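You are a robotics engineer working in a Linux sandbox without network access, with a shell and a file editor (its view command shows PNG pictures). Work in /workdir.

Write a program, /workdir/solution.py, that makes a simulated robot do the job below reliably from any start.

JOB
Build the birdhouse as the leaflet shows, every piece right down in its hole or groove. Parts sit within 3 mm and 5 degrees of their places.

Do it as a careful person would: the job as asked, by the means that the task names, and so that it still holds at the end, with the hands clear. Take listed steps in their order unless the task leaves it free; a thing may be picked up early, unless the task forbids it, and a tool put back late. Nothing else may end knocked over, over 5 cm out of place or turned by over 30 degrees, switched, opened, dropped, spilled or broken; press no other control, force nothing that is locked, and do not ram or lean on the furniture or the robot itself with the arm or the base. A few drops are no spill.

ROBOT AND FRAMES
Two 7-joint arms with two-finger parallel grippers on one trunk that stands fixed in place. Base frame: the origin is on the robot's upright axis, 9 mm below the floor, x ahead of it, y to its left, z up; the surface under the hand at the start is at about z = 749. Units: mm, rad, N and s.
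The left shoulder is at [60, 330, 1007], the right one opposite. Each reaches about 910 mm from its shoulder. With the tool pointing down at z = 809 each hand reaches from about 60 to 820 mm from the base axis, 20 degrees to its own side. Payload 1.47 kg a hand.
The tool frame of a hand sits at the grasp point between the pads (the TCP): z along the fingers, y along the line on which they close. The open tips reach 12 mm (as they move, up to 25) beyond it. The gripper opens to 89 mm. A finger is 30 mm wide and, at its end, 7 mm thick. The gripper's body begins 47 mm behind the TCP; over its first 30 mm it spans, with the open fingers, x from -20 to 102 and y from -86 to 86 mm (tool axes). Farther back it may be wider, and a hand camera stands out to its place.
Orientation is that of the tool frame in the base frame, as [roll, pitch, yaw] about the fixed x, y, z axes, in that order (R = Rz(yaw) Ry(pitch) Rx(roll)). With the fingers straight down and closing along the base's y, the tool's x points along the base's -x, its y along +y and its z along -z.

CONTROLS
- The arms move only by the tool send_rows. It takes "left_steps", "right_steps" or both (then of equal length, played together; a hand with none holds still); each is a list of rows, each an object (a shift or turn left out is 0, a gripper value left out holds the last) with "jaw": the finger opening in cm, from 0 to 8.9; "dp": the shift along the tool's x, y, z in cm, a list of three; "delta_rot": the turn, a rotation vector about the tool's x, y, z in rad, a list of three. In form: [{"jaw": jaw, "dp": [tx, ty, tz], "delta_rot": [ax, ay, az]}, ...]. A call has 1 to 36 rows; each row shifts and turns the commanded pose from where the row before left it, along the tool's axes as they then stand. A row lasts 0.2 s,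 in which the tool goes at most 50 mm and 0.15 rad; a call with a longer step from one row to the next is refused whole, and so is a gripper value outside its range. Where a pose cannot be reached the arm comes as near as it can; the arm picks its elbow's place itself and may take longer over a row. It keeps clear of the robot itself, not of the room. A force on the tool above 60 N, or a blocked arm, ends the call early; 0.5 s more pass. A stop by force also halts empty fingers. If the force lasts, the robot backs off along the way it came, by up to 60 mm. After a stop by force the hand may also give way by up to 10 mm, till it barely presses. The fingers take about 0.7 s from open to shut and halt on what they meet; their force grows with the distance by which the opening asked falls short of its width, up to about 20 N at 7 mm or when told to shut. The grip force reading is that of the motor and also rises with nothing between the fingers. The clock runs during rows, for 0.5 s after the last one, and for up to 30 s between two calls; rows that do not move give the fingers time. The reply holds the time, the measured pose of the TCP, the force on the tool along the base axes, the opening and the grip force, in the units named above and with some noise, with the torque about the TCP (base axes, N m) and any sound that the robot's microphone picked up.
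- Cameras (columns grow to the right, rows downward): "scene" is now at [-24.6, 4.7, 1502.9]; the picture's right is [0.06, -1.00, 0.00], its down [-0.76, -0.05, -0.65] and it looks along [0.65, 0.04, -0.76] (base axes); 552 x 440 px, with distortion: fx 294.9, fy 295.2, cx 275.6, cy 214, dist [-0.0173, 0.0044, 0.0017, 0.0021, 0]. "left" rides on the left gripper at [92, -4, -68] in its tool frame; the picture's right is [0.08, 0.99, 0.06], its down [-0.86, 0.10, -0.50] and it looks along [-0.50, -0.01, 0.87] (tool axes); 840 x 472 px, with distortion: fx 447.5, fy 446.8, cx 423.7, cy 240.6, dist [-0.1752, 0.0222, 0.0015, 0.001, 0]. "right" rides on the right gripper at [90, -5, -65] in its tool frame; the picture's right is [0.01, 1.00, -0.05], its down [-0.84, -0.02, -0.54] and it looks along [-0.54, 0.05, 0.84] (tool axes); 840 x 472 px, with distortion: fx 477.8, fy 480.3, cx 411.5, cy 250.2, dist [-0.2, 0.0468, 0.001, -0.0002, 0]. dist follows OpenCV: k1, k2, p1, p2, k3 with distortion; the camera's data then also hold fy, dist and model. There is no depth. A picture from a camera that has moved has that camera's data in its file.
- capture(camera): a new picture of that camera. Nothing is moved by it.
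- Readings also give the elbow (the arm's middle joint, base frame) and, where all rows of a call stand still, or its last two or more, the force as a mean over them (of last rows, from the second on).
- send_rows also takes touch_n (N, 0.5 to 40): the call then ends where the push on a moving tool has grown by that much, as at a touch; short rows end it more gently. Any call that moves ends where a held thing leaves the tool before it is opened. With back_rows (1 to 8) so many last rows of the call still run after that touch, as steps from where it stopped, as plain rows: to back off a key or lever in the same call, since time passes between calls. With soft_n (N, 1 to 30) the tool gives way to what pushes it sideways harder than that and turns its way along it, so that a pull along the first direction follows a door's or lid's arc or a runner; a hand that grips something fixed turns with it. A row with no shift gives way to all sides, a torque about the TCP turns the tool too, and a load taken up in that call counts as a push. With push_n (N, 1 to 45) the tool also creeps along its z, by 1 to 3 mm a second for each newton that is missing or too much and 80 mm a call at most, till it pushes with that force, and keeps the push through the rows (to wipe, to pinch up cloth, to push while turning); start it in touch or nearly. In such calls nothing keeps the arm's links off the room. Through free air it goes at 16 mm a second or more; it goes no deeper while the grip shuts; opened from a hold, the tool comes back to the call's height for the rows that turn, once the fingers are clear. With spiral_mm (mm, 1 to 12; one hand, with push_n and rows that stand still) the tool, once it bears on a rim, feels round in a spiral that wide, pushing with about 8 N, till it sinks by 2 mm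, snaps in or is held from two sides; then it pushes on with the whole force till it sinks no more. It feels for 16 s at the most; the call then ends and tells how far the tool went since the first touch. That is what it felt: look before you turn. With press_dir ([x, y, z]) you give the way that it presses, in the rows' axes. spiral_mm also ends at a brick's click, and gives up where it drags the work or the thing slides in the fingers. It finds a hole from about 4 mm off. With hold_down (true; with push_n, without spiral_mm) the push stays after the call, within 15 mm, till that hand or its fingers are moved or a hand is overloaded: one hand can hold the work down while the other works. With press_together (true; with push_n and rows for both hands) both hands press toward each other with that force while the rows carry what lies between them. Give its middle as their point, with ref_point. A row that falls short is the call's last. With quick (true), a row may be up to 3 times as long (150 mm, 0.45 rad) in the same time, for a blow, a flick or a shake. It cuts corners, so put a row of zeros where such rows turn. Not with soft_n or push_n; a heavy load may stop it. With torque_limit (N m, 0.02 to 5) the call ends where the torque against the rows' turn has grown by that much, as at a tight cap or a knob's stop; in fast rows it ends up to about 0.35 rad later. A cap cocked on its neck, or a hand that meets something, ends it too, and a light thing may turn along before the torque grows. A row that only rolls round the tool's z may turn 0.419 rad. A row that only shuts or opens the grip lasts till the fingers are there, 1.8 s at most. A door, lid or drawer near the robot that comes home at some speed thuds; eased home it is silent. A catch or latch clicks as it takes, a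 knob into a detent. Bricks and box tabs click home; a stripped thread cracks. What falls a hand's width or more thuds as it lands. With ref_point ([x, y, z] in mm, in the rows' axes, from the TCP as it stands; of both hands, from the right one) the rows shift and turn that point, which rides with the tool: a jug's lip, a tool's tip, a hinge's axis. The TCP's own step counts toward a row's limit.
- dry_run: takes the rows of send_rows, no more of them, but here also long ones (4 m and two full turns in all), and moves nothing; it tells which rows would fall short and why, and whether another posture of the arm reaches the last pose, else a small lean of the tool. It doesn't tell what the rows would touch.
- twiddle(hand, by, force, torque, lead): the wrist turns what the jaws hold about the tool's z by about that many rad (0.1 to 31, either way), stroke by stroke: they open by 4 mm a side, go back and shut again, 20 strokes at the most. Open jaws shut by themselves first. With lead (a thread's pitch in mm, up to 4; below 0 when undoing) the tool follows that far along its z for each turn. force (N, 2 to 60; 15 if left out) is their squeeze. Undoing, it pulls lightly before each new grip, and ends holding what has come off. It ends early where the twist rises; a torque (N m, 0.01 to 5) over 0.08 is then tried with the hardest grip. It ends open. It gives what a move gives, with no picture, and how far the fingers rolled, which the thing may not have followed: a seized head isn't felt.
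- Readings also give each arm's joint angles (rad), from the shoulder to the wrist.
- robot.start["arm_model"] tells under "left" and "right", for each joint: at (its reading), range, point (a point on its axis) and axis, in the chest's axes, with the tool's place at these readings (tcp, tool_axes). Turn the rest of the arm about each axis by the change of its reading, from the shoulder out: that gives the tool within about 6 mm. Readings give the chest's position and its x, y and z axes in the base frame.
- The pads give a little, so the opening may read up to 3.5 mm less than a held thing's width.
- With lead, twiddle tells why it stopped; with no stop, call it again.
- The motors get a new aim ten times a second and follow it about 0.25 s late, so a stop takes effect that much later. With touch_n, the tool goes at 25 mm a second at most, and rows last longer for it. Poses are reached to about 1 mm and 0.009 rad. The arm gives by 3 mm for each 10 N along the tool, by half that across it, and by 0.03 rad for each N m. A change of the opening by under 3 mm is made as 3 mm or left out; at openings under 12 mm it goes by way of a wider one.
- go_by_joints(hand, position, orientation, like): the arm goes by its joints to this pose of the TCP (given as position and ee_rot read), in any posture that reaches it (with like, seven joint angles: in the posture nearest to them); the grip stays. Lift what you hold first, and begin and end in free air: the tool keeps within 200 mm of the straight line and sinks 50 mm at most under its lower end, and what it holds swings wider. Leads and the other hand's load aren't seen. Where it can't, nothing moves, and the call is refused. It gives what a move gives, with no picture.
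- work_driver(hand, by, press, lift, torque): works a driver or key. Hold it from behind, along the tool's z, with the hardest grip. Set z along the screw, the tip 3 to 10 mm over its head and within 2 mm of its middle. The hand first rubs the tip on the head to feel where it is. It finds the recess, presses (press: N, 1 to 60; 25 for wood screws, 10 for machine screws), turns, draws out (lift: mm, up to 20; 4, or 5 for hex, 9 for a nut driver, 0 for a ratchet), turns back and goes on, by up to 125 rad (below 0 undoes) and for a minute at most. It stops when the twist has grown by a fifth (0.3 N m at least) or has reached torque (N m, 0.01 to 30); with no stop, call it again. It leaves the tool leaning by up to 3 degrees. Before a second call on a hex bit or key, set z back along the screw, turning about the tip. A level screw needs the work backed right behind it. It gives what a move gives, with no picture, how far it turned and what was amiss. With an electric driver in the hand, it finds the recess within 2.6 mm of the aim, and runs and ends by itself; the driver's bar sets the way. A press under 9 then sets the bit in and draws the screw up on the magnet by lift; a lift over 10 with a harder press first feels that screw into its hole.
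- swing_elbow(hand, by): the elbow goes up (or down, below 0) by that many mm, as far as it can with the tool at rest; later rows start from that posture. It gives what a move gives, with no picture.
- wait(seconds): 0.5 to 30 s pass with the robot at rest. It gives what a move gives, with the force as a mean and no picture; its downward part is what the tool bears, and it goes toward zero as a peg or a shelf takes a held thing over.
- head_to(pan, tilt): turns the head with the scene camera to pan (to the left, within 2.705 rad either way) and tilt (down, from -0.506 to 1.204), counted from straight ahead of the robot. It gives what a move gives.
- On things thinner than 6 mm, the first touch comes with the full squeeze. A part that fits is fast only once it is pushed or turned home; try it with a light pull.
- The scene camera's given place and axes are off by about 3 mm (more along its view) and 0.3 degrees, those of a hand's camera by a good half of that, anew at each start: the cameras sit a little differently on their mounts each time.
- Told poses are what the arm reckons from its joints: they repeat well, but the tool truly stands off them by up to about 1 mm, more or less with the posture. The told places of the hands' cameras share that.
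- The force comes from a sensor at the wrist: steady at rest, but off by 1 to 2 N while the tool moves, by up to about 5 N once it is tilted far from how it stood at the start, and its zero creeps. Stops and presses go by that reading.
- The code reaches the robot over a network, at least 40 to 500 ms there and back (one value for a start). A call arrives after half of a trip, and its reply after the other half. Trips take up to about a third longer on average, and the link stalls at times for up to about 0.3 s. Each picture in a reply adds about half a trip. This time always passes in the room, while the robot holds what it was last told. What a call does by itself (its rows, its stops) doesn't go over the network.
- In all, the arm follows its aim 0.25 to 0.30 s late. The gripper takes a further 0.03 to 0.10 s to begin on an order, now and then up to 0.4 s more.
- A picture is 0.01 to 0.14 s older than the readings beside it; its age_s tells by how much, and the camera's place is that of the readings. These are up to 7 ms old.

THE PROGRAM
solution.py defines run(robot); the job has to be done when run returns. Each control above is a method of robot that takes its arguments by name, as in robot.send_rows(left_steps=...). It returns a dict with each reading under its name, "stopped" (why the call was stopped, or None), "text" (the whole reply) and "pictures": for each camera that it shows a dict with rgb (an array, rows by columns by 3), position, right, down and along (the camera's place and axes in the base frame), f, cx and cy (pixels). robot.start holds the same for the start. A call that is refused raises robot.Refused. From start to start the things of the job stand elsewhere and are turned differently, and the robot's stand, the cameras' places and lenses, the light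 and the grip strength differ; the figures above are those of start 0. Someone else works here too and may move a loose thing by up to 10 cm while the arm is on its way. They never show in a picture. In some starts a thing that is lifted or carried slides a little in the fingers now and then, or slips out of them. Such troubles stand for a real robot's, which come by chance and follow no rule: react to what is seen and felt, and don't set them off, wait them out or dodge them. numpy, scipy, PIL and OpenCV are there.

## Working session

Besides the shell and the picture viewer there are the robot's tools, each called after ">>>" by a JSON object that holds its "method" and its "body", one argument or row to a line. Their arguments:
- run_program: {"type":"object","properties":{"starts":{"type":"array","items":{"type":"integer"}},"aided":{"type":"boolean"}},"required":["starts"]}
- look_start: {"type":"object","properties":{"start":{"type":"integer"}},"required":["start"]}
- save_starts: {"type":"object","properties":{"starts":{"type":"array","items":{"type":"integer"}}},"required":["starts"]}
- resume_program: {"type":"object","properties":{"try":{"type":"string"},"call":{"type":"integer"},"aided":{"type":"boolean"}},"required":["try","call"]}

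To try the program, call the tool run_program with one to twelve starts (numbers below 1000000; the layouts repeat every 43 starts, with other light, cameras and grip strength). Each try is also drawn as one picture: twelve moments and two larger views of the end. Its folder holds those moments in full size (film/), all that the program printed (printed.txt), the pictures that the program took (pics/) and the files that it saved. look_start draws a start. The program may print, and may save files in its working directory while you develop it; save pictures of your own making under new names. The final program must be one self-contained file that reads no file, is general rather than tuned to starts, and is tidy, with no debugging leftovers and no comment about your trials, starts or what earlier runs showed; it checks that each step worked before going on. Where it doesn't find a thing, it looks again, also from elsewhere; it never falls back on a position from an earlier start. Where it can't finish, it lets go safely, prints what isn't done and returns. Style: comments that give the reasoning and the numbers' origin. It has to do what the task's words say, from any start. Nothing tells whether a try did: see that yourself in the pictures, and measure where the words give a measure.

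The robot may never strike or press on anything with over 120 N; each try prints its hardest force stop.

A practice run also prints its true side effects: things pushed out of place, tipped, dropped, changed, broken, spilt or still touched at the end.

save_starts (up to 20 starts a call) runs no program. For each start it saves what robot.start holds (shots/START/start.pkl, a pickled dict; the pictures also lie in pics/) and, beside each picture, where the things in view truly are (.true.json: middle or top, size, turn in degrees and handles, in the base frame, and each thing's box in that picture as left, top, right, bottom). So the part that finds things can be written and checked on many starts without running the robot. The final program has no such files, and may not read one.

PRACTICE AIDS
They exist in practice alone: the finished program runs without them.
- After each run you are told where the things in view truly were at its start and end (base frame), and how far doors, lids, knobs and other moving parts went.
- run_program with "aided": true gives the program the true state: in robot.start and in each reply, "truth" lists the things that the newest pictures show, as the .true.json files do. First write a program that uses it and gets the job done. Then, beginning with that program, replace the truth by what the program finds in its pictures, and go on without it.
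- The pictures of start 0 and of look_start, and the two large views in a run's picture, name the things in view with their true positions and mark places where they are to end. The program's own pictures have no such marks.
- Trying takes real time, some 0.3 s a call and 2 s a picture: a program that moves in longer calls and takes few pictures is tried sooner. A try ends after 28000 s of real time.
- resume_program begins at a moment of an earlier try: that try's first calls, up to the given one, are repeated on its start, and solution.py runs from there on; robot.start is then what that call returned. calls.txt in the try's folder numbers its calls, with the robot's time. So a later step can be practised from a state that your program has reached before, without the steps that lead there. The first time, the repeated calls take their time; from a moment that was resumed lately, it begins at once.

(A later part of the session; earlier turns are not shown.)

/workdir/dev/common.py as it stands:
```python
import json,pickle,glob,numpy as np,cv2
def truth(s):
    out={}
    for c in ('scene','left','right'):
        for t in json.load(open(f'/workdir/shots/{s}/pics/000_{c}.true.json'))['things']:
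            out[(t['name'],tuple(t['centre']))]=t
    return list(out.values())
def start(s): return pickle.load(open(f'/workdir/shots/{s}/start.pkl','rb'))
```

>>> {"method": "run_program", "body": {
  "starts": [0,1,2,3,4,5,6,7,8,9,19,30],
  "aided": true
}}

```text
start 0: the program ran to its end; ended at 67 s after 38 calls; force stops 0; side effects: none; picture: runs/008_start0/film.png
truly, at the start (base frame, mm): birdhouse floor middle [609.0, 4.0, 760.0], turned -107.0 degrees; grooved corner post middle [697.0, -204.0, 818.0], turned 107.0 degrees; grooved corner post middle [715.0, -264.0, 818.0], turned 107.0 degrees; grooved corner post middle [734.0, -325.0, 818.0], turned -161.0 degrees; grooved corner post middle [753.0, -385.0, 818.0], turned 107.0 degrees; pink door wall middle [616.0, 374.0, 806.0], turned 105.0 degrees; cream window wall middle [647.0, 256.0, 806.0], turned 105.0 degrees; green plain wall middle [730.0, 277.0, 806.0], turned 105.0 degrees; cream window wall middle [699.0, 396.0, 806.0], turned 105.0 degrees; picket fence middle [622.0, -236.0, 784.0], turned 107.0 degrees; picket fence middle [673.0, -401.0, 784.0], turned 107.0 degrees; yellow perch middle [821.0, -414.0, 776.0], turned -172.0 degrees; pine ceiling board middle [519.0, -285.0, 765.0], turned 109.0 degrees; blue roof middle [487.0, 237.0, 791.0], turned 99.0 degrees; red chimney middle [802.0, -331.0, 771.0], turned 8.0 degrees; post block middle [684.0, -307.0, 761.0], turned -73.0 degrees
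truly, at the end (base frame, mm): birdhouse floor middle [609.0, 4.0, 760.0], turned -107.0 degrees; grooved corner post middle [697.0, -204.0, 818.0], turned 107.0 degrees; grooved corner post middle [715.0, -264.0, 818.0], turned 107.0 degrees; grooved corner post middle [734.0, -325.0, 818.0], turned -161.0 degrees; grooved corner post middle [753.0, -385.0, 818.0], turned 107.0 degrees; pink door wall middle [616.0, 374.0, 806.0], turned 105.0 degrees; cream window wall middle [647.0, 256.0, 806.0], turned 105.0 degrees; green plain wall middle [730.0, 277.0, 806.0], turned 105.0 degrees; cream window wall middle [699.0, 396.0, 806.0], turned 105.0 degrees; picket fence middle [622.0, -236.0, 784.0], turned 107.0 degrees; picket fence middle [673.0, -401.0, 784.0], turned 107.0 degrees; pine ceiling board middle [519.0, -285.0, 765.0], turned 109.0 degrees; blue roof middle [487.0, 237.0, 791.0], turned 99.0 degrees; red chimney middle [802.0, -331.0, 771.0], turned 8.0 degrees

start 1: the program ran to its end; ended at 64 s after 38 calls; force stops 0; side effects: none; picture: runs/008_start1/film.png
truly, at the start (base frame, mm): birdhouse floor middle [503.0, 20.0, 760.0], turned 13.0 degrees; grooved corner post middle [680.0, -228.0, 824.0], turned 86.0 degrees; grooved corner post middle [675.0, -297.0, 824.0], turned 86.0 degrees; grooved corner post middle [671.0, -366.0, 824.0], turned 86.0 degrees; grooved corner post middle [666.0, -435.0, 824.0], turned 86.0 degrees; pink door wall middle [661.0, 368.0, 811.0], turned 78.0 degrees; cream window wall middle [569.0, 388.0, 811.0], turned 78.0 degrees; green plain wall middle [632.0, 237.0, 811.0], turned 78.0 degrees; cream window wall middle [540.0, 257.0, 811.0], turned 78.0 degrees; picket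 fence middle [591.0, -231.0, 787.0], turned 86.0 degrees; picket fence middle [578.0, -419.0, 787.0], turned 86.0 degrees; yellow perch middle [443.0, -383.0, 778.0], turned -6.0 degrees; pine ceiling board middle [448.0, -240.0, 766.0], turned -103.0 degrees; blue roof middle [413.0, 291.0, 795.0], turned -111.0 degrees; red chimney middle [501.0, -439.0, 773.0], turned -108.0 degrees; post block middle [626.0, -328.0, 761.0], turned -94.0 degrees
truly, at the end (base frame, mm): birdhouse floor middle [503.0, 20.0, 760.0], turned 13.0 degrees; grooved corner post middle [680.0, -228.0, 824.0], turned 86.0 degrees; grooved corner post middle [675.0, -297.0, 824.0], turned 86.0 degrees; grooved corner post middle [671.0, -366.0, 824.0], turned 86.0 degrees; grooved corner post middle [666.0, -435.0, 824.0], turned 86.0 degrees; pink door wall middle [661.0, 368.0, 811.0], turned 78.0 degrees; cream window wall middle [569.0, 388.0, 811.0], turned 78.0 degrees; green plain wall middle [632.0, 237.0, 811.0], turned 78.0 degrees; cream window wall middle [540.0, 257.0, 811.0], turned 78.0 degrees; picket fence middle [591.0, -231.0, 787.0], turned 86.0 degrees; picket fence middle [578.0, -419.0, 787.0], turned 86.0 degrees; yellow perch middle [443.0, -383.0, 778.0], turned -6.0 degrees; pine ceiling board middle [448.0, -240.0, 766.0], turned -103.0 degrees; blue roof middle [413.0, 291.0, 795.0], turned -111.0 degrees; red chimney middle [501.0, -439.0, 773.0], turned -108.0 degrees

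start 2: the program ran to its end; ended at 62 s after 38 calls; force stops 0; side effects: none; picture: runs/008_start2/film.png
truly, at the start (base frame, mm): birdhouse floor middle [518.0, -11.0, 749.0], turned 12.0 degrees; grooved corner post middle [728.0, -169.0, 806.0], turned 91.0 degrees; grooved corner post middle [730.0, -231.0, 806.0], turned 91.0 degrees; grooved corner post middle [731.0, -293.0, 806.0], turned 91.0 degrees; grooved corner post middle [732.0, -355.0, 806.0], turned 91.0 degrees; pink door wall middle [658.0, 302.0, 795.0], turned 107.0 degrees; cream window wall middle [623.0, 417.0, 795.0], turned -73.0 degrees; green plain wall middle [542.0, 393.0, 795.0], turned -73.0 degrees; cream window wall middle [577.0, 277.0, 795.0], turned 107.0 degrees; picket fence middle [648.0, -179.0, 773.0], turned -89.0 degrees; picket fence middle [652.0, -348.0, 773.0], turned 91.0 degrees; yellow perch middle [583.0, -268.0, 765.0], turned 51.0 degrees; pine ceiling board middle [420.0, -232.0, 755.0], turned 76.0 degrees; blue roof middle [409.0, 312.0, 780.0], turned -81.0 degrees; red chimney middle [457.0, -360.0, 760.0], turned 170.0 degrees; post block middle [688.0, -263.0, 750.0], turned -89.0 degrees
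truly, at the end (base frame, mm): birdhouse floor middle [518.0, -11.0, 749.0], turned 12.0 degrees; grooved corner post middle [728.0, -169.0, 806.0], turned 91.0 degrees; grooved corner post middle [730.0, -231.0, 806.0], turned 91.0 degrees; grooved corner post middle [731.0, -293.0, 806.0], turned 91.0 degrees; grooved corner post middle [732.0, -355.0, 806.0], turned 91.0 degrees; pink door wall middle [658.0, 302.0, 795.0], turned 107.0 degrees; cream window wall middle [623.0, 417.0, 795.0], turned -73.0 degrees; green plain wall middle [542.0, 393.0, 795.0], turned -73.0 degrees; cream window wall middle [577.0, 277.0, 795.0], turned 107.0 degrees; picket fence middle [648.0, -179.0, 773.0], turned -89.0 degrees; picket fence middle [652.0, -348.0, 773.0], turned 91.0 degrees; yellow perch middle [583.0, -268.0, 765.0], turned 51.0 degrees; pine ceiling board middle [420.0, -232.0, 755.0], turned 76.0 degrees; blue roof middle [409.0, 312.0, 780.0], turned -81.0 degrees; red chimney middle [457.0, -360.0, 760.0], turned 170.0 degrees

start 3: the program ran to its end; ended at 67 s after 38 calls; force stops 0; side effects: none; picture: runs/008_start3/film.png
truly, at the start (base frame, mm): birdhouse floor middle [603.0, -155.0, 755.0], turned -105.0 degrees; grooved corner post middle [684.0, 19.0, 817.0], turned -98.0 degrees; grooved corner post middle [694.0, 86.0, 817.0], turned -98.0 degrees; grooved corner post middle [704.0, 153.0, 817.0], turned 169.0 degrees; grooved corner post middle [714.0, 220.0, 817.0], turned -98.0 degrees; pink door wall middle [659.0, -529.0, 804.0], turned 78.0 degrees; cream window wall middle [686.0, -400.0, 804.0], turned 78.0 degrees; green plain wall middle [595.0, -381.0, 804.0], turned 78.0 degrees; cream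 window wall middle [568.0, -510.0, 804.0], turned 78.0 degrees; picket fence middle [772.0, 15.0, 781.0], turned -98.0 degrees; picket fence middle [799.0, 198.0, 781.0], turned -98.0 degrees; pine ceiling board middle [462.0, -408.0, 761.0], turned -29.0 degrees; blue roof middle [561.0, 142.0, 789.0], turned -15.0 degrees; red chimney middle [719.0, -556.0, 767.0], turned -101.0 degrees
truly, at the end (base frame, mm): birdhouse floor middle [603.0, -155.0, 755.0], turned -105.0 degrees; grooved corner post middle [684.0, 19.0, 817.0], turned -98.0 degrees; grooved corner post middle [694.0, 86.0, 817.0], turned -98.0 degrees; grooved corner post middle [704.0, 153.0, 817.0], turned 169.0 degrees; grooved corner post middle [714.0, 220.0, 817.0], turned -98.0 degrees; pink door wall middle [659.0, -529.0, 804.0], turned 78.0 degrees; cream window wall middle [686.0, -400.0, 804.0], turned 78.0 degrees; green plain wall middle [595.0, -381.0, 804.0], turned 78.0 degrees; cream window wall middle [568.0, -510.0, 804.0], turned 78.0 degrees; picket fence middle [772.0, 15.0, 781.0], turned -98.0 degrees; picket fence middle [799.0, 198.0, 781.0], turned -98.0 degrees; yellow perch middle [750.0, -420.0, 772.0], turned 12.0 degrees; pine ceiling board middle [462.0, -408.0, 761.0], turned -29.0 degrees; blue roof middle [561.0, 142.0, 789.0], turned -15.0 degrees
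short left [ 631. -180.  951.] [-19.  21.  15.] None

start 4: the program ran to its end; ended at 78 s after 38 calls; force stops 0; side effects: none; picture: runs/008_start4/film.png
truly, at the start (base frame, mm): birdhouse floor middle [628.0, -148.0, 744.0], turned -8.0 degrees; grooved corner post middle [704.0, 43.0, 804.0], turned -107.0 degrees; grooved corner post middle [723.0, 105.0, 804.0], turned -107.0 degrees; grooved corner post middle [742.0, 167.0, 804.0], turned -107.0 degrees; grooved corner post middle [762.0, 228.0, 804.0], turned -107.0 degrees; pink door wall middle [600.0, -512.0, 792.0], turned 76.0 degrees; cream window wall middle [715.0, -411.0, 792.0], turned 76.0 degrees; green plain wall middle [685.0, -533.0, 792.0], turned -104.0 degrees; cream window wall middle [629.0, -391.0, 792.0], turned -104.0 degrees; picket fence middle [786.0, 27.0, 769.0], turned -107.0 degrees; picket fence middle [839.0, 195.0, 769.0], turned -107.0 degrees; yellow perch middle [372.0, -490.0, 761.0], turned 49.0 degrees; pine ceiling board middle [476.0, -351.0, 750.0], turned -169.0 degrees; blue roof middle [579.0, 140.0, 777.0], turned -29.0 degrees; red chimney middle [507.0, -546.0, 756.0], turned -38.0 degrees; wall block middle [657.0, -462.0, 745.0], turned 76.0 degrees
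truly, at the end (base frame, mm): birdhouse floor middle [628.0, -148.0, 744.0], turned -8.0 degrees; grooved corner post middle [704.0, 43.0, 804.0], turned -107.0 degrees; grooved corner post middle [723.0, 105.0, 804.0], turned -107.0 degrees; grooved corner post middle [742.0, 167.0, 804.0], turned -107.0 degrees; grooved corner post middle [762.0, 228.0, 804.0], turned -107.0 degrees; pink door wall middle [600.0, -512.0, 792.0], turned 76.0 degrees; cream window wall middle [715.0, -411.0, 792.0], turned 76.0 degrees; green plain wall middle [685.0, -533.0, 792.0], turned -104.0 degrees; cream window wall middle [629.0, -391.0, 792.0], turned -104.0 degrees; picket fence middle [786.0, 27.0, 769.0], turned -107.0 degrees; picket fence middle [839.0, 195.0, 769.0], turned -107.0 degrees; yellow perch middle [372.0, -490.0, 761.0], turned 49.0 degrees; pine ceiling board middle [476.0, -351.0, 750.0], turned -169.0 degrees; blue roof middle [579.0, 140.0, 777.0], turned -29.0 degrees; red chimney middle [507.0, -546.0, 756.0], turned -38.0 degrees
short left [ 656. -172.  940.] [-27.  28.  21.] None

start 5: the program ran to its end; ended at 70 s after 38 calls; force stops 0; side effects: none; picture: runs/008_start5/film.png
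truly, at the start (base frame, mm): birdhouse floor middle [566.0, 110.0, 759.0], turned 28.0 degrees; grooved corner post middle [712.0, -77.0, 816.0], turned 88.0 degrees; grooved corner post middle [709.0, -138.0, 816.0], turned 87.0 degrees; grooved corner post middle [706.0, -200.0, 816.0], turned 87.0 degrees; grooved corner post middle [703.0, -262.0, 816.0], turned 87.0 degrees; pink door wall middle [708.0, 384.0, 804.0], turned 121.0 degrees; cream window wall middle [574.0, 444.0, 804.0], turned 121.0 degrees; green plain wall middle [636.0, 341.0, 804.0], turned 121.0 degrees; cream window wall middle [647.0, 487.0, 804.0], turned 121.0 degrees; picket fence middle [632.0, -81.0, 783.0], turned 87.0 degrees; picket fence middle [624.0, -250.0, 783.0], turned 87.0 degrees; yellow perch middle [786.0, -386.0, 775.0], turned 6.0 degrees; pine ceiling board middle [503.0, -243.0, 764.0], turned -79.0 degrees; blue roof middle [441.0, 375.0, 790.0], turned -12.0 degrees; red chimney middle [803.0, -179.0, 770.0], turned -177.0 degrees; post block middle [666.0, -167.0, 760.0], turned -93.0 degrees
truly, at the end (base frame, mm): birdhouse floor middle [566.0, 110.0, 759.0], turned 28.0 degrees; grooved corner post middle [712.0, -77.0, 816.0], turned 88.0 degrees; grooved corner post middle [709.0, -138.0, 816.0], turned 87.0 degrees; grooved corner post middle [706.0, -200.0, 816.0], turned 87.0 degrees; grooved corner post middle [703.0, -262.0, 816.0], turned 87.0 degrees; pink door wall middle [708.0, 384.0, 804.0], turned 121.0 degrees; cream window wall middle [574.0, 444.0, 804.0], turned 121.0 degrees; green plain wall middle [636.0, 341.0, 804.0], turned 121.0 degrees; cream window wall middle [647.0, 487.0, 804.0], turned 121.0 degrees; picket fence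 middle [632.0, -81.0, 783.0], turned 87.0 degrees; picket fence middle [624.0, -250.0, 783.0], turned 87.0 degrees; yellow perch middle [786.0, -386.0, 775.0], turned 6.0 degrees; pine ceiling board middle [503.0, -243.0, 764.0], turned -79.0 degrees; blue roof middle [441.0, 375.0, 790.0], turned -12.0 degrees; red chimney middle [803.0, -179.0, 770.0], turned -177.0 degrees

start 6: the program ran to its end; ended at 63 s after 38 calls; force stops 0; side effects: none; picture: runs/008_start6/film.png
truly, at the start (base frame, mm): birdhouse floor middle [625.0, -27.0, 755.0], turned -23.0 degrees; grooved corner post middle [727.0, 373.0, 820.0], turned -177.0 degrees; grooved corner post middle [734.0, 302.0, 820.0], turned -84.0 degrees; grooved corner post middle [741.0, 232.0, 820.0], turned 96.0 degrees; grooved corner post middle [748.0, 162.0, 820.0], turned 96.0 degrees; pink door wall middle [694.0, -294.0, 807.0], turned -101.0 degrees; cream window wall middle [574.0, -410.0, 807.0], turned 79.0 degrees; green plain wall middle [600.0, -276.0, 807.0], turned -101.0 degrees; cream window wall middle [669.0, -428.0, 807.0], turned 79.0 degrees; picket fence middle [638.0, 354.0, 782.0], turned 96.0 degrees; picket fence middle [656.0, 162.0, 782.0], turned 96.0 degrees; yellow perch middle [408.0, -50.0, 773.0], turned -58.0 degrees; pine ceiling board middle [458.0, -207.0, 761.0], turned 10.0 degrees; blue roof middle [505.0, 222.0, 790.0], turned 91.0 degrees; red chimney middle [526.0, -417.0, 767.0], turned -17.0 degrees; wall block middle [634.0, -352.0, 756.0], turned -101.0 degrees
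truly, at the end (base frame, mm): birdhouse floor middle [625.0, -27.0, 755.0], turned -23.0 degrees; grooved corner post middle [727.0, 373.0, 820.0], turned -177.0 degrees; grooved corner post middle [734.0, 302.0, 820.0], turned -84.0 degrees; grooved corner post middle [741.0, 232.0, 820.0], turned 96.0 degrees; grooved corner post middle [748.0, 162.0, 820.0], turned 96.0 degrees; pink door wall middle [694.0, -294.0, 807.0], turned -101.0 degrees; cream window wall middle [574.0, -410.0, 807.0], turned 79.0 degrees; green plain wall middle [600.0, -276.0, 807.0], turned -101.0 degrees; cream window wall middle [669.0, -428.0, 807.0], turned 79.0 degrees; picket fence middle [638.0, 354.0, 782.0], turned 96.0 degrees; picket fence middle [656.0, 162.0, 782.0], turned 96.0 degrees; yellow perch middle [408.0, -50.0, 773.0], turned -58.0 degrees; pine ceiling board middle [458.0, -207.0, 761.0], turned 10.0 degrees; blue roof middle [505.0, 222.0, 790.0], turned 91.0 degrees; red chimney middle [526.0, -417.0, 767.0], turned -17.0 degrees

start 7: the program ran to its end; ended at 60 s after 38 calls; force stops 0; side effects: none; picture: runs/008_start7/film.png
truly, at the start (base frame, mm): birdhouse floor middle [462.0, -20.0, 754.0], turned -177.0 degrees; grooved corner post middle [617.0, -171.0, 817.0], turned -168.0 degrees; grooved corner post middle [629.0, -239.0, 817.0], turned 99.0 degrees; grooved corner post middle [640.0, -307.0, 817.0], turned 99.0 degrees; grooved corner post middle [651.0, -375.0, 817.0], turned 99.0 degrees; pink door wall middle [299.0, 225.0, 804.0], turned 97.0 degrees; cream window wall middle [283.0, 358.0, 804.0], turned 97.0 degrees; green plain wall middle [393.0, 236.0, 804.0], turned -83.0 degrees; cream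 window wall middle [376.0, 369.0, 804.0], turned -83.0 degrees; picket fence middle [531.0, -195.0, 781.0], turned 99.0 degrees; picket fence middle [562.0, -380.0, 781.0], turned 99.0 degrees; yellow perch middle [291.0, -22.0, 772.0], turned 161.0 degrees; pine ceiling board middle [361.0, -255.0, 760.0], turned 27.0 degrees; blue roof middle [548.0, 249.0, 789.0], turned 41.0 degrees; red chimney middle [605.0, -451.0, 766.0], turned 82.0 degrees; post block middle [588.0, -281.0, 755.0], turned -81.0 degrees
truly, at the end (base frame, mm): birdhouse floor middle [462.0, -20.0, 754.0], turned -177.0 degrees; grooved corner post middle [617.0, -171.0, 817.0], turned -168.0 degrees; grooved corner post middle [629.0, -239.0, 817.0], turned 99.0 degrees; grooved corner post middle [640.0, -307.0, 817.0], turned 99.0 degrees; grooved corner post middle [651.0, -375.0, 817.0], turned 99.0 degrees; pink door wall middle [299.0, 225.0, 804.0], turned 97.0 degrees; cream window wall middle [283.0, 358.0, 804.0], turned 97.0 degrees; green plain wall middle [393.0, 236.0, 804.0], turned -83.0 degrees; cream window wall middle [376.0, 369.0, 804.0], turned -83.0 degrees; picket fence middle [531.0, -195.0, 781.0], turned 99.0 degrees; picket fence middle [562.0, -380.0, 781.0], turned 99.0 degrees; yellow perch middle [291.0, -22.0, 772.0], turned 161.0 degrees; pine ceiling board middle [361.0, -255.0, 760.0], turned 27.0 degrees; blue roof middle [548.0, 249.0, 789.0], turned 41.0 degrees; red chimney middle [605.0, -451.0, 766.0], turned 82.0 degrees; wall block middle [338.0, 297.0, 755.0], turned -83.0 degrees

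start 8: the program ran to its end; ended at 69 s after 38 calls; force stops 0; side effects: none; picture: runs/008_start8/film.png
truly, at the start (base frame, mm): birdhouse floor middle [572.0, 46.0, 743.0], turned -90.0 degrees; grooved corner post middle [621.0, 209.0, 804.0], turned -80.0 degrees; grooved corner post middle [609.0, 275.0, 804.0], turned -80.0 degrees; grooved corner post middle [597.0, 341.0, 804.0], turned -80.0 degrees; grooved corner post middle [585.0, 407.0, 804.0], turned -80.0 degrees; pink door wall middle [552.0, -264.0, 792.0], turned -87.0 degrees; cream window wall middle [636.0, -129.0, 792.0], turned -87.0 degrees; green plain wall middle [544.0, -134.0, 792.0], turned -87.0 degrees; cream window wall middle [644.0, -259.0, 792.0], turned -87.0 degrees; picket fence middle [705.0, 233.0, 769.0], turned -80.0 degrees; picket fence middle [672.0, 414.0, 769.0], turned -80.0 degrees; yellow perch middle [475.0, -119.0, 760.0], turned 167.0 degrees; pine ceiling board middle [446.0, -274.0, 748.0], turned -87.0 degrees; blue roof middle [474.0, 305.0, 776.0], turned -169.0 degrees; red chimney middle [737.0, -5.0, 754.0], turned -54.0 degrees; post block middle [649.0, 316.0, 744.0], turned 100.0 degrees
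truly, at the end (base frame, mm): birdhouse floor middle [572.0, 46.0, 743.0], turned -90.0 degrees; grooved corner post middle [621.0, 209.0, 804.0], turned -80.0 degrees; grooved corner post middle [609.0, 275.0, 804.0], turned -80.0 degrees; grooved corner post middle [597.0, 341.0, 804.0], turned -80.0 degrees; grooved corner post middle [585.0, 407.0, 804.0], turned -80.0 degrees; pink door wall middle [552.0, -264.0, 792.0], turned -87.0 degrees; cream window wall middle [636.0, -129.0, 792.0], turned -87.0 degrees; green plain wall middle [544.0, -134.0, 792.0], turned -87.0 degrees; cream window wall middle [644.0, -259.0, 792.0], turned -87.0 degrees; picket fence middle [705.0, 233.0, 769.0], turned -80.0 degrees; picket fence middle [672.0, 414.0, 769.0], turned -80.0 degrees; yellow perch middle [475.0, -119.0, 760.0], turned 167.0 degrees; pine ceiling board middle [446.0, -274.0, 748.0], turned -87.0 degrees; blue roof middle [474.0, 305.0, 776.0], turned -169.0 degrees; red chimney middle [737.0, -5.0, 754.0], turned -54.0 degrees

start 9: the program ran to its end; ended at 73 s after 38 calls; force stops 0; side effects: none; picture: runs/008_start9/film.png
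truly, at the start (base frame, mm): birdhouse floor middle [612.0, -59.0, 756.0], turned -86.0 degrees; grooved corner post middle [774.0, -278.0, 819.0], turned 69.0 degrees; grooved corner post middle [750.0, -342.0, 819.0], turned 69.0 degrees; grooved corner post middle [726.0, -406.0, 819.0], turned 69.0 degrees; grooved corner post middle [702.0, -471.0, 819.0], turned 69.0 degrees; pink door wall middle [744.0, 298.0, 806.0], turned 83.0 degrees; cream window wall middle [651.0, 309.0, 806.0], turned 83.0 degrees; green plain wall middle [635.0, 177.0, 806.0], turned 83.0 degrees; cream window wall middle [727.0, 166.0, 806.0], turned 83.0 degrees; picket fence middle [688.0, -256.0, 782.0], turned 69.0 degrees; picket fence middle [622.0, -431.0, 782.0], turned 69.0 degrees; yellow perch middle [440.0, -50.0, 773.0], turned -41.0 degrees; pine ceiling board middle [509.0, -330.0, 761.0], turned -104.0 degrees; blue roof middle [498.0, 289.0, 790.0], turned -1.0 degrees; red chimney middle [646.0, -368.0, 780.0], turned 69.0 degrees; wall block middle [689.0, 238.0, 757.0], turned -97.0 degrees
truly, at the end (base frame, mm): birdhouse floor middle [612.0, -59.0, 756.0], turned -86.0 degrees; grooved corner post middle [774.0, -278.0, 819.0], turned 69.0 degrees; grooved corner post middle [750.0, -342.0, 819.0], turned 69.0 degrees; grooved corner post middle [726.0, -406.0, 819.0], turned 69.0 degrees; grooved corner post middle [702.0, -471.0, 819.0], turned 69.0 degrees; pink door wall middle [744.0, 298.0, 806.0], turned 83.0 degrees; cream window wall middle [651.0, 309.0, 806.0], turned 83.0 degrees; green plain wall middle [635.0, 177.0, 806.0], turned 83.0 degrees; cream window wall middle [727.0, 166.0, 806.0], turned 83.0 degrees; picket fence middle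 [688.0, -256.0, 782.0], turned 69.0 degrees; picket fence middle [622.0, -431.0, 782.0], turned 69.0 degrees; yellow perch middle [440.0, -50.0, 773.0], turned -41.0 degrees; pine ceiling board middle [509.0, -330.0, 761.0], turned -104.0 degrees; blue roof middle [498.0, 289.0, 790.0], turned -1.0 degrees; red chimney middle [646.0, -368.0, 780.0], turned 69.0 degrees

start 19: the program ran to its end; ended at 81 s after 38 calls; force stops 0; side effects: none; picture: runs/008_start19/film.png
truly, at the start (base frame, mm): birdhouse floor middle [560.0, 102.0, 745.0], turned 89.0 degrees; grooved corner post middle [669.0, -124.0, 808.0], turned 100.0 degrees; grooved corner post middle [681.0, -192.0, 808.0], turned 100.0 degrees; grooved corner post middle [694.0, -260.0, 808.0], turned 100.0 degrees; grooved corner post middle [706.0, -327.0, 808.0], turned 100.0 degrees; pink door wall middle [479.0, 357.0, 795.0], turned 91.0 degrees; cream window wall middle [477.0, 491.0, 795.0], turned 91.0 degrees; green plain wall middle [571.0, 492.0, 795.0], turned 91.0 degrees; cream window wall middle [573.0, 359.0, 795.0], turned 91.0 degrees; picket fence middle [583.0, -149.0, 771.0], turned 100.0 degrees; picket fence middle [617.0, -334.0, 771.0], turned 100.0 degrees; yellow perch middle [334.0, 54.0, 762.0], turned 111.0 degrees; pine ceiling board middle [443.0, -171.0, 750.0], turned 107.0 degrees; blue roof middle [327.0, 322.0, 779.0], turned -21.0 degrees; red chimney middle [740.0, -92.0, 745.0], turned 109.0 degrees; post block middle [641.0, -234.0, 746.0], turned -80.0 degrees
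truly, at the end (base frame, mm): birdhouse floor middle [560.0, 102.0, 745.0], turned 89.0 degrees; grooved corner post middle [669.0, -124.0, 808.0], turned 100.0 degrees; grooved corner post middle [681.0, -192.0, 808.0], turned 100.0 degrees; grooved corner post middle [694.0, -260.0, 808.0], turned 100.0 degrees; grooved corner post middle [706.0, -327.0, 808.0], turned 100.0 degrees; pink door wall middle [479.0, 357.0, 795.0], turned 91.0 degrees; cream window wall middle [477.0, 491.0, 795.0], turned 91.0 degrees; green plain wall middle [571.0, 492.0, 795.0], turned 91.0 degrees; cream window wall middle [573.0, 359.0, 795.0], turned 91.0 degrees; picket fence middle [583.0, -149.0, 771.0], turned 100.0 degrees; picket fence middle [617.0, -334.0, 771.0], turned 100.0 degrees; yellow perch middle [334.0, 54.0, 762.0], turned 111.0 degrees; pine ceiling board middle [443.0, -171.0, 750.0], turned 107.0 degrees; blue roof middle [327.0, 322.0, 779.0], turned -21.0 degrees; red chimney middle [740.0, -92.0, 745.0], turned 109.0 degrees; wall block middle [525.0, 425.0, 746.0], turned -89.0 degrees

start 30: the program ran to its end; ended at 67 s after 38 calls; force stops 0; side effects: none; picture: runs/008_start30/film.png
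truly, at the start (base frame, mm): birdhouse floor middle [495.0, 64.0, 759.0], turned -6.0 degrees; grooved corner post middle [566.0, 279.0, 824.0], turned -81.0 degrees; grooved corner post middle [555.0, 349.0, 824.0], turned -81.0 degrees; grooved corner post middle [545.0, 419.0, 824.0], turned -81.0 degrees; grooved corner post middle [534.0, 489.0, 824.0], turned 97.0 degrees; pink door wall middle [758.0, -146.0, 811.0], turned -75.0 degrees; cream window wall middle [795.0, -279.0, 811.0], turned -75.0 degrees; green plain wall middle [702.0, -305.0, 811.0], turned -75.0 degrees; cream window wall middle [665.0, -172.0, 811.0], turned -75.0 degrees; picket fence middle [654.0, 302.0, 786.0], turned -81.0 degrees; picket fence middle [626.0, 493.0, 786.0], turned -81.0 degrees; yellow perch middle [465.0, -139.0, 777.0], turned -134.0 degrees; pine ceiling board middle [514.0, -247.0, 765.0], turned -174.0 degrees; blue roof middle [380.0, 310.0, 794.0], turned -78.0 degrees; red chimney middle [667.0, -415.0, 759.0], turned 156.0 degrees; wall block middle [730.0, -225.0, 760.0], turned 105.0 degrees
truly, at the end (base frame, mm): birdhouse floor middle [495.0, 64.0, 759.0], turned -6.0 degrees; grooved corner post middle [566.0, 279.0, 824.0], turned -81.0 degrees; grooved corner post middle [555.0, 349.0, 824.0], turned -81.0 degrees; grooved corner post middle [545.0, 419.0, 824.0], turned -81.0 degrees; grooved corner post middle [534.0, 489.0, 824.0], turned 97.0 degrees; pink door wall middle [758.0, -146.0, 811.0], turned -75.0 degrees; cream window wall middle [795.0, -279.0, 811.0], turned -75.0 degrees; green plain wall middle [702.0, -305.0, 811.0], turned -75.0 degrees; cream window wall middle [665.0, -172.0, 811.0], turned -75.0 degrees; picket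 fence middle [654.0, 302.0, 786.0], turned -81.0 degrees; picket fence middle [626.0, 493.0, 786.0], turned -81.0 degrees; yellow perch middle [465.0, -139.0, 777.0], turned -134.0 degrees; pine ceiling board middle [514.0, -247.0, 765.0], turned -174.0 degrees; blue roof middle [380.0, 310.0, 794.0], turned -78.0 degrees; red chimney middle [667.0, -415.0, 759.0], turned 156.0 degrees
```

```bash
cd /workdir/dev; cat >> common.py <<'E'
def survey(s): return pickle.load(open(sorted(glob.glob(f'/workdir/runs/*_start{s}/survey.pkl'))[-1],'rb'))
def grid(ims,cols,out='/workdir/dev/a.png',sc=1):
    ims=[cv2.resize(i,None,fx=sc,fy=sc,interpolation=cv2.INTER_AREA) if sc!=1 else i for i in ims]
    h=max(i.shape[0] for i in ims);w=max(i.shape[1] for i in ims)
    M=np.zeros(((len(ims)+cols-1)//cols*h,cols*w,3),np.uint8)
    for k,i in enumerate(ims): M[k//cols*h:k//cols*h+i.shape[0],k%cols*w:k%cols*w+i.shape[1]]=i
    cv2.imwrite(out,M[:,:,::-1])
SS=[0,1,2,3,4,5,6,7,8,9,19,30]
E
python -c "
from common import *
grid([survey(s)[k]['pic']['rgb'] for s,k in ((0,6),(1,2),(2,7),(3,6),(4,2),(5,1),(6,3),(7,10),(8,11),(9,10),(19,11),(30,10))],3,sc=0.7)"
```

```text
(no output)
```

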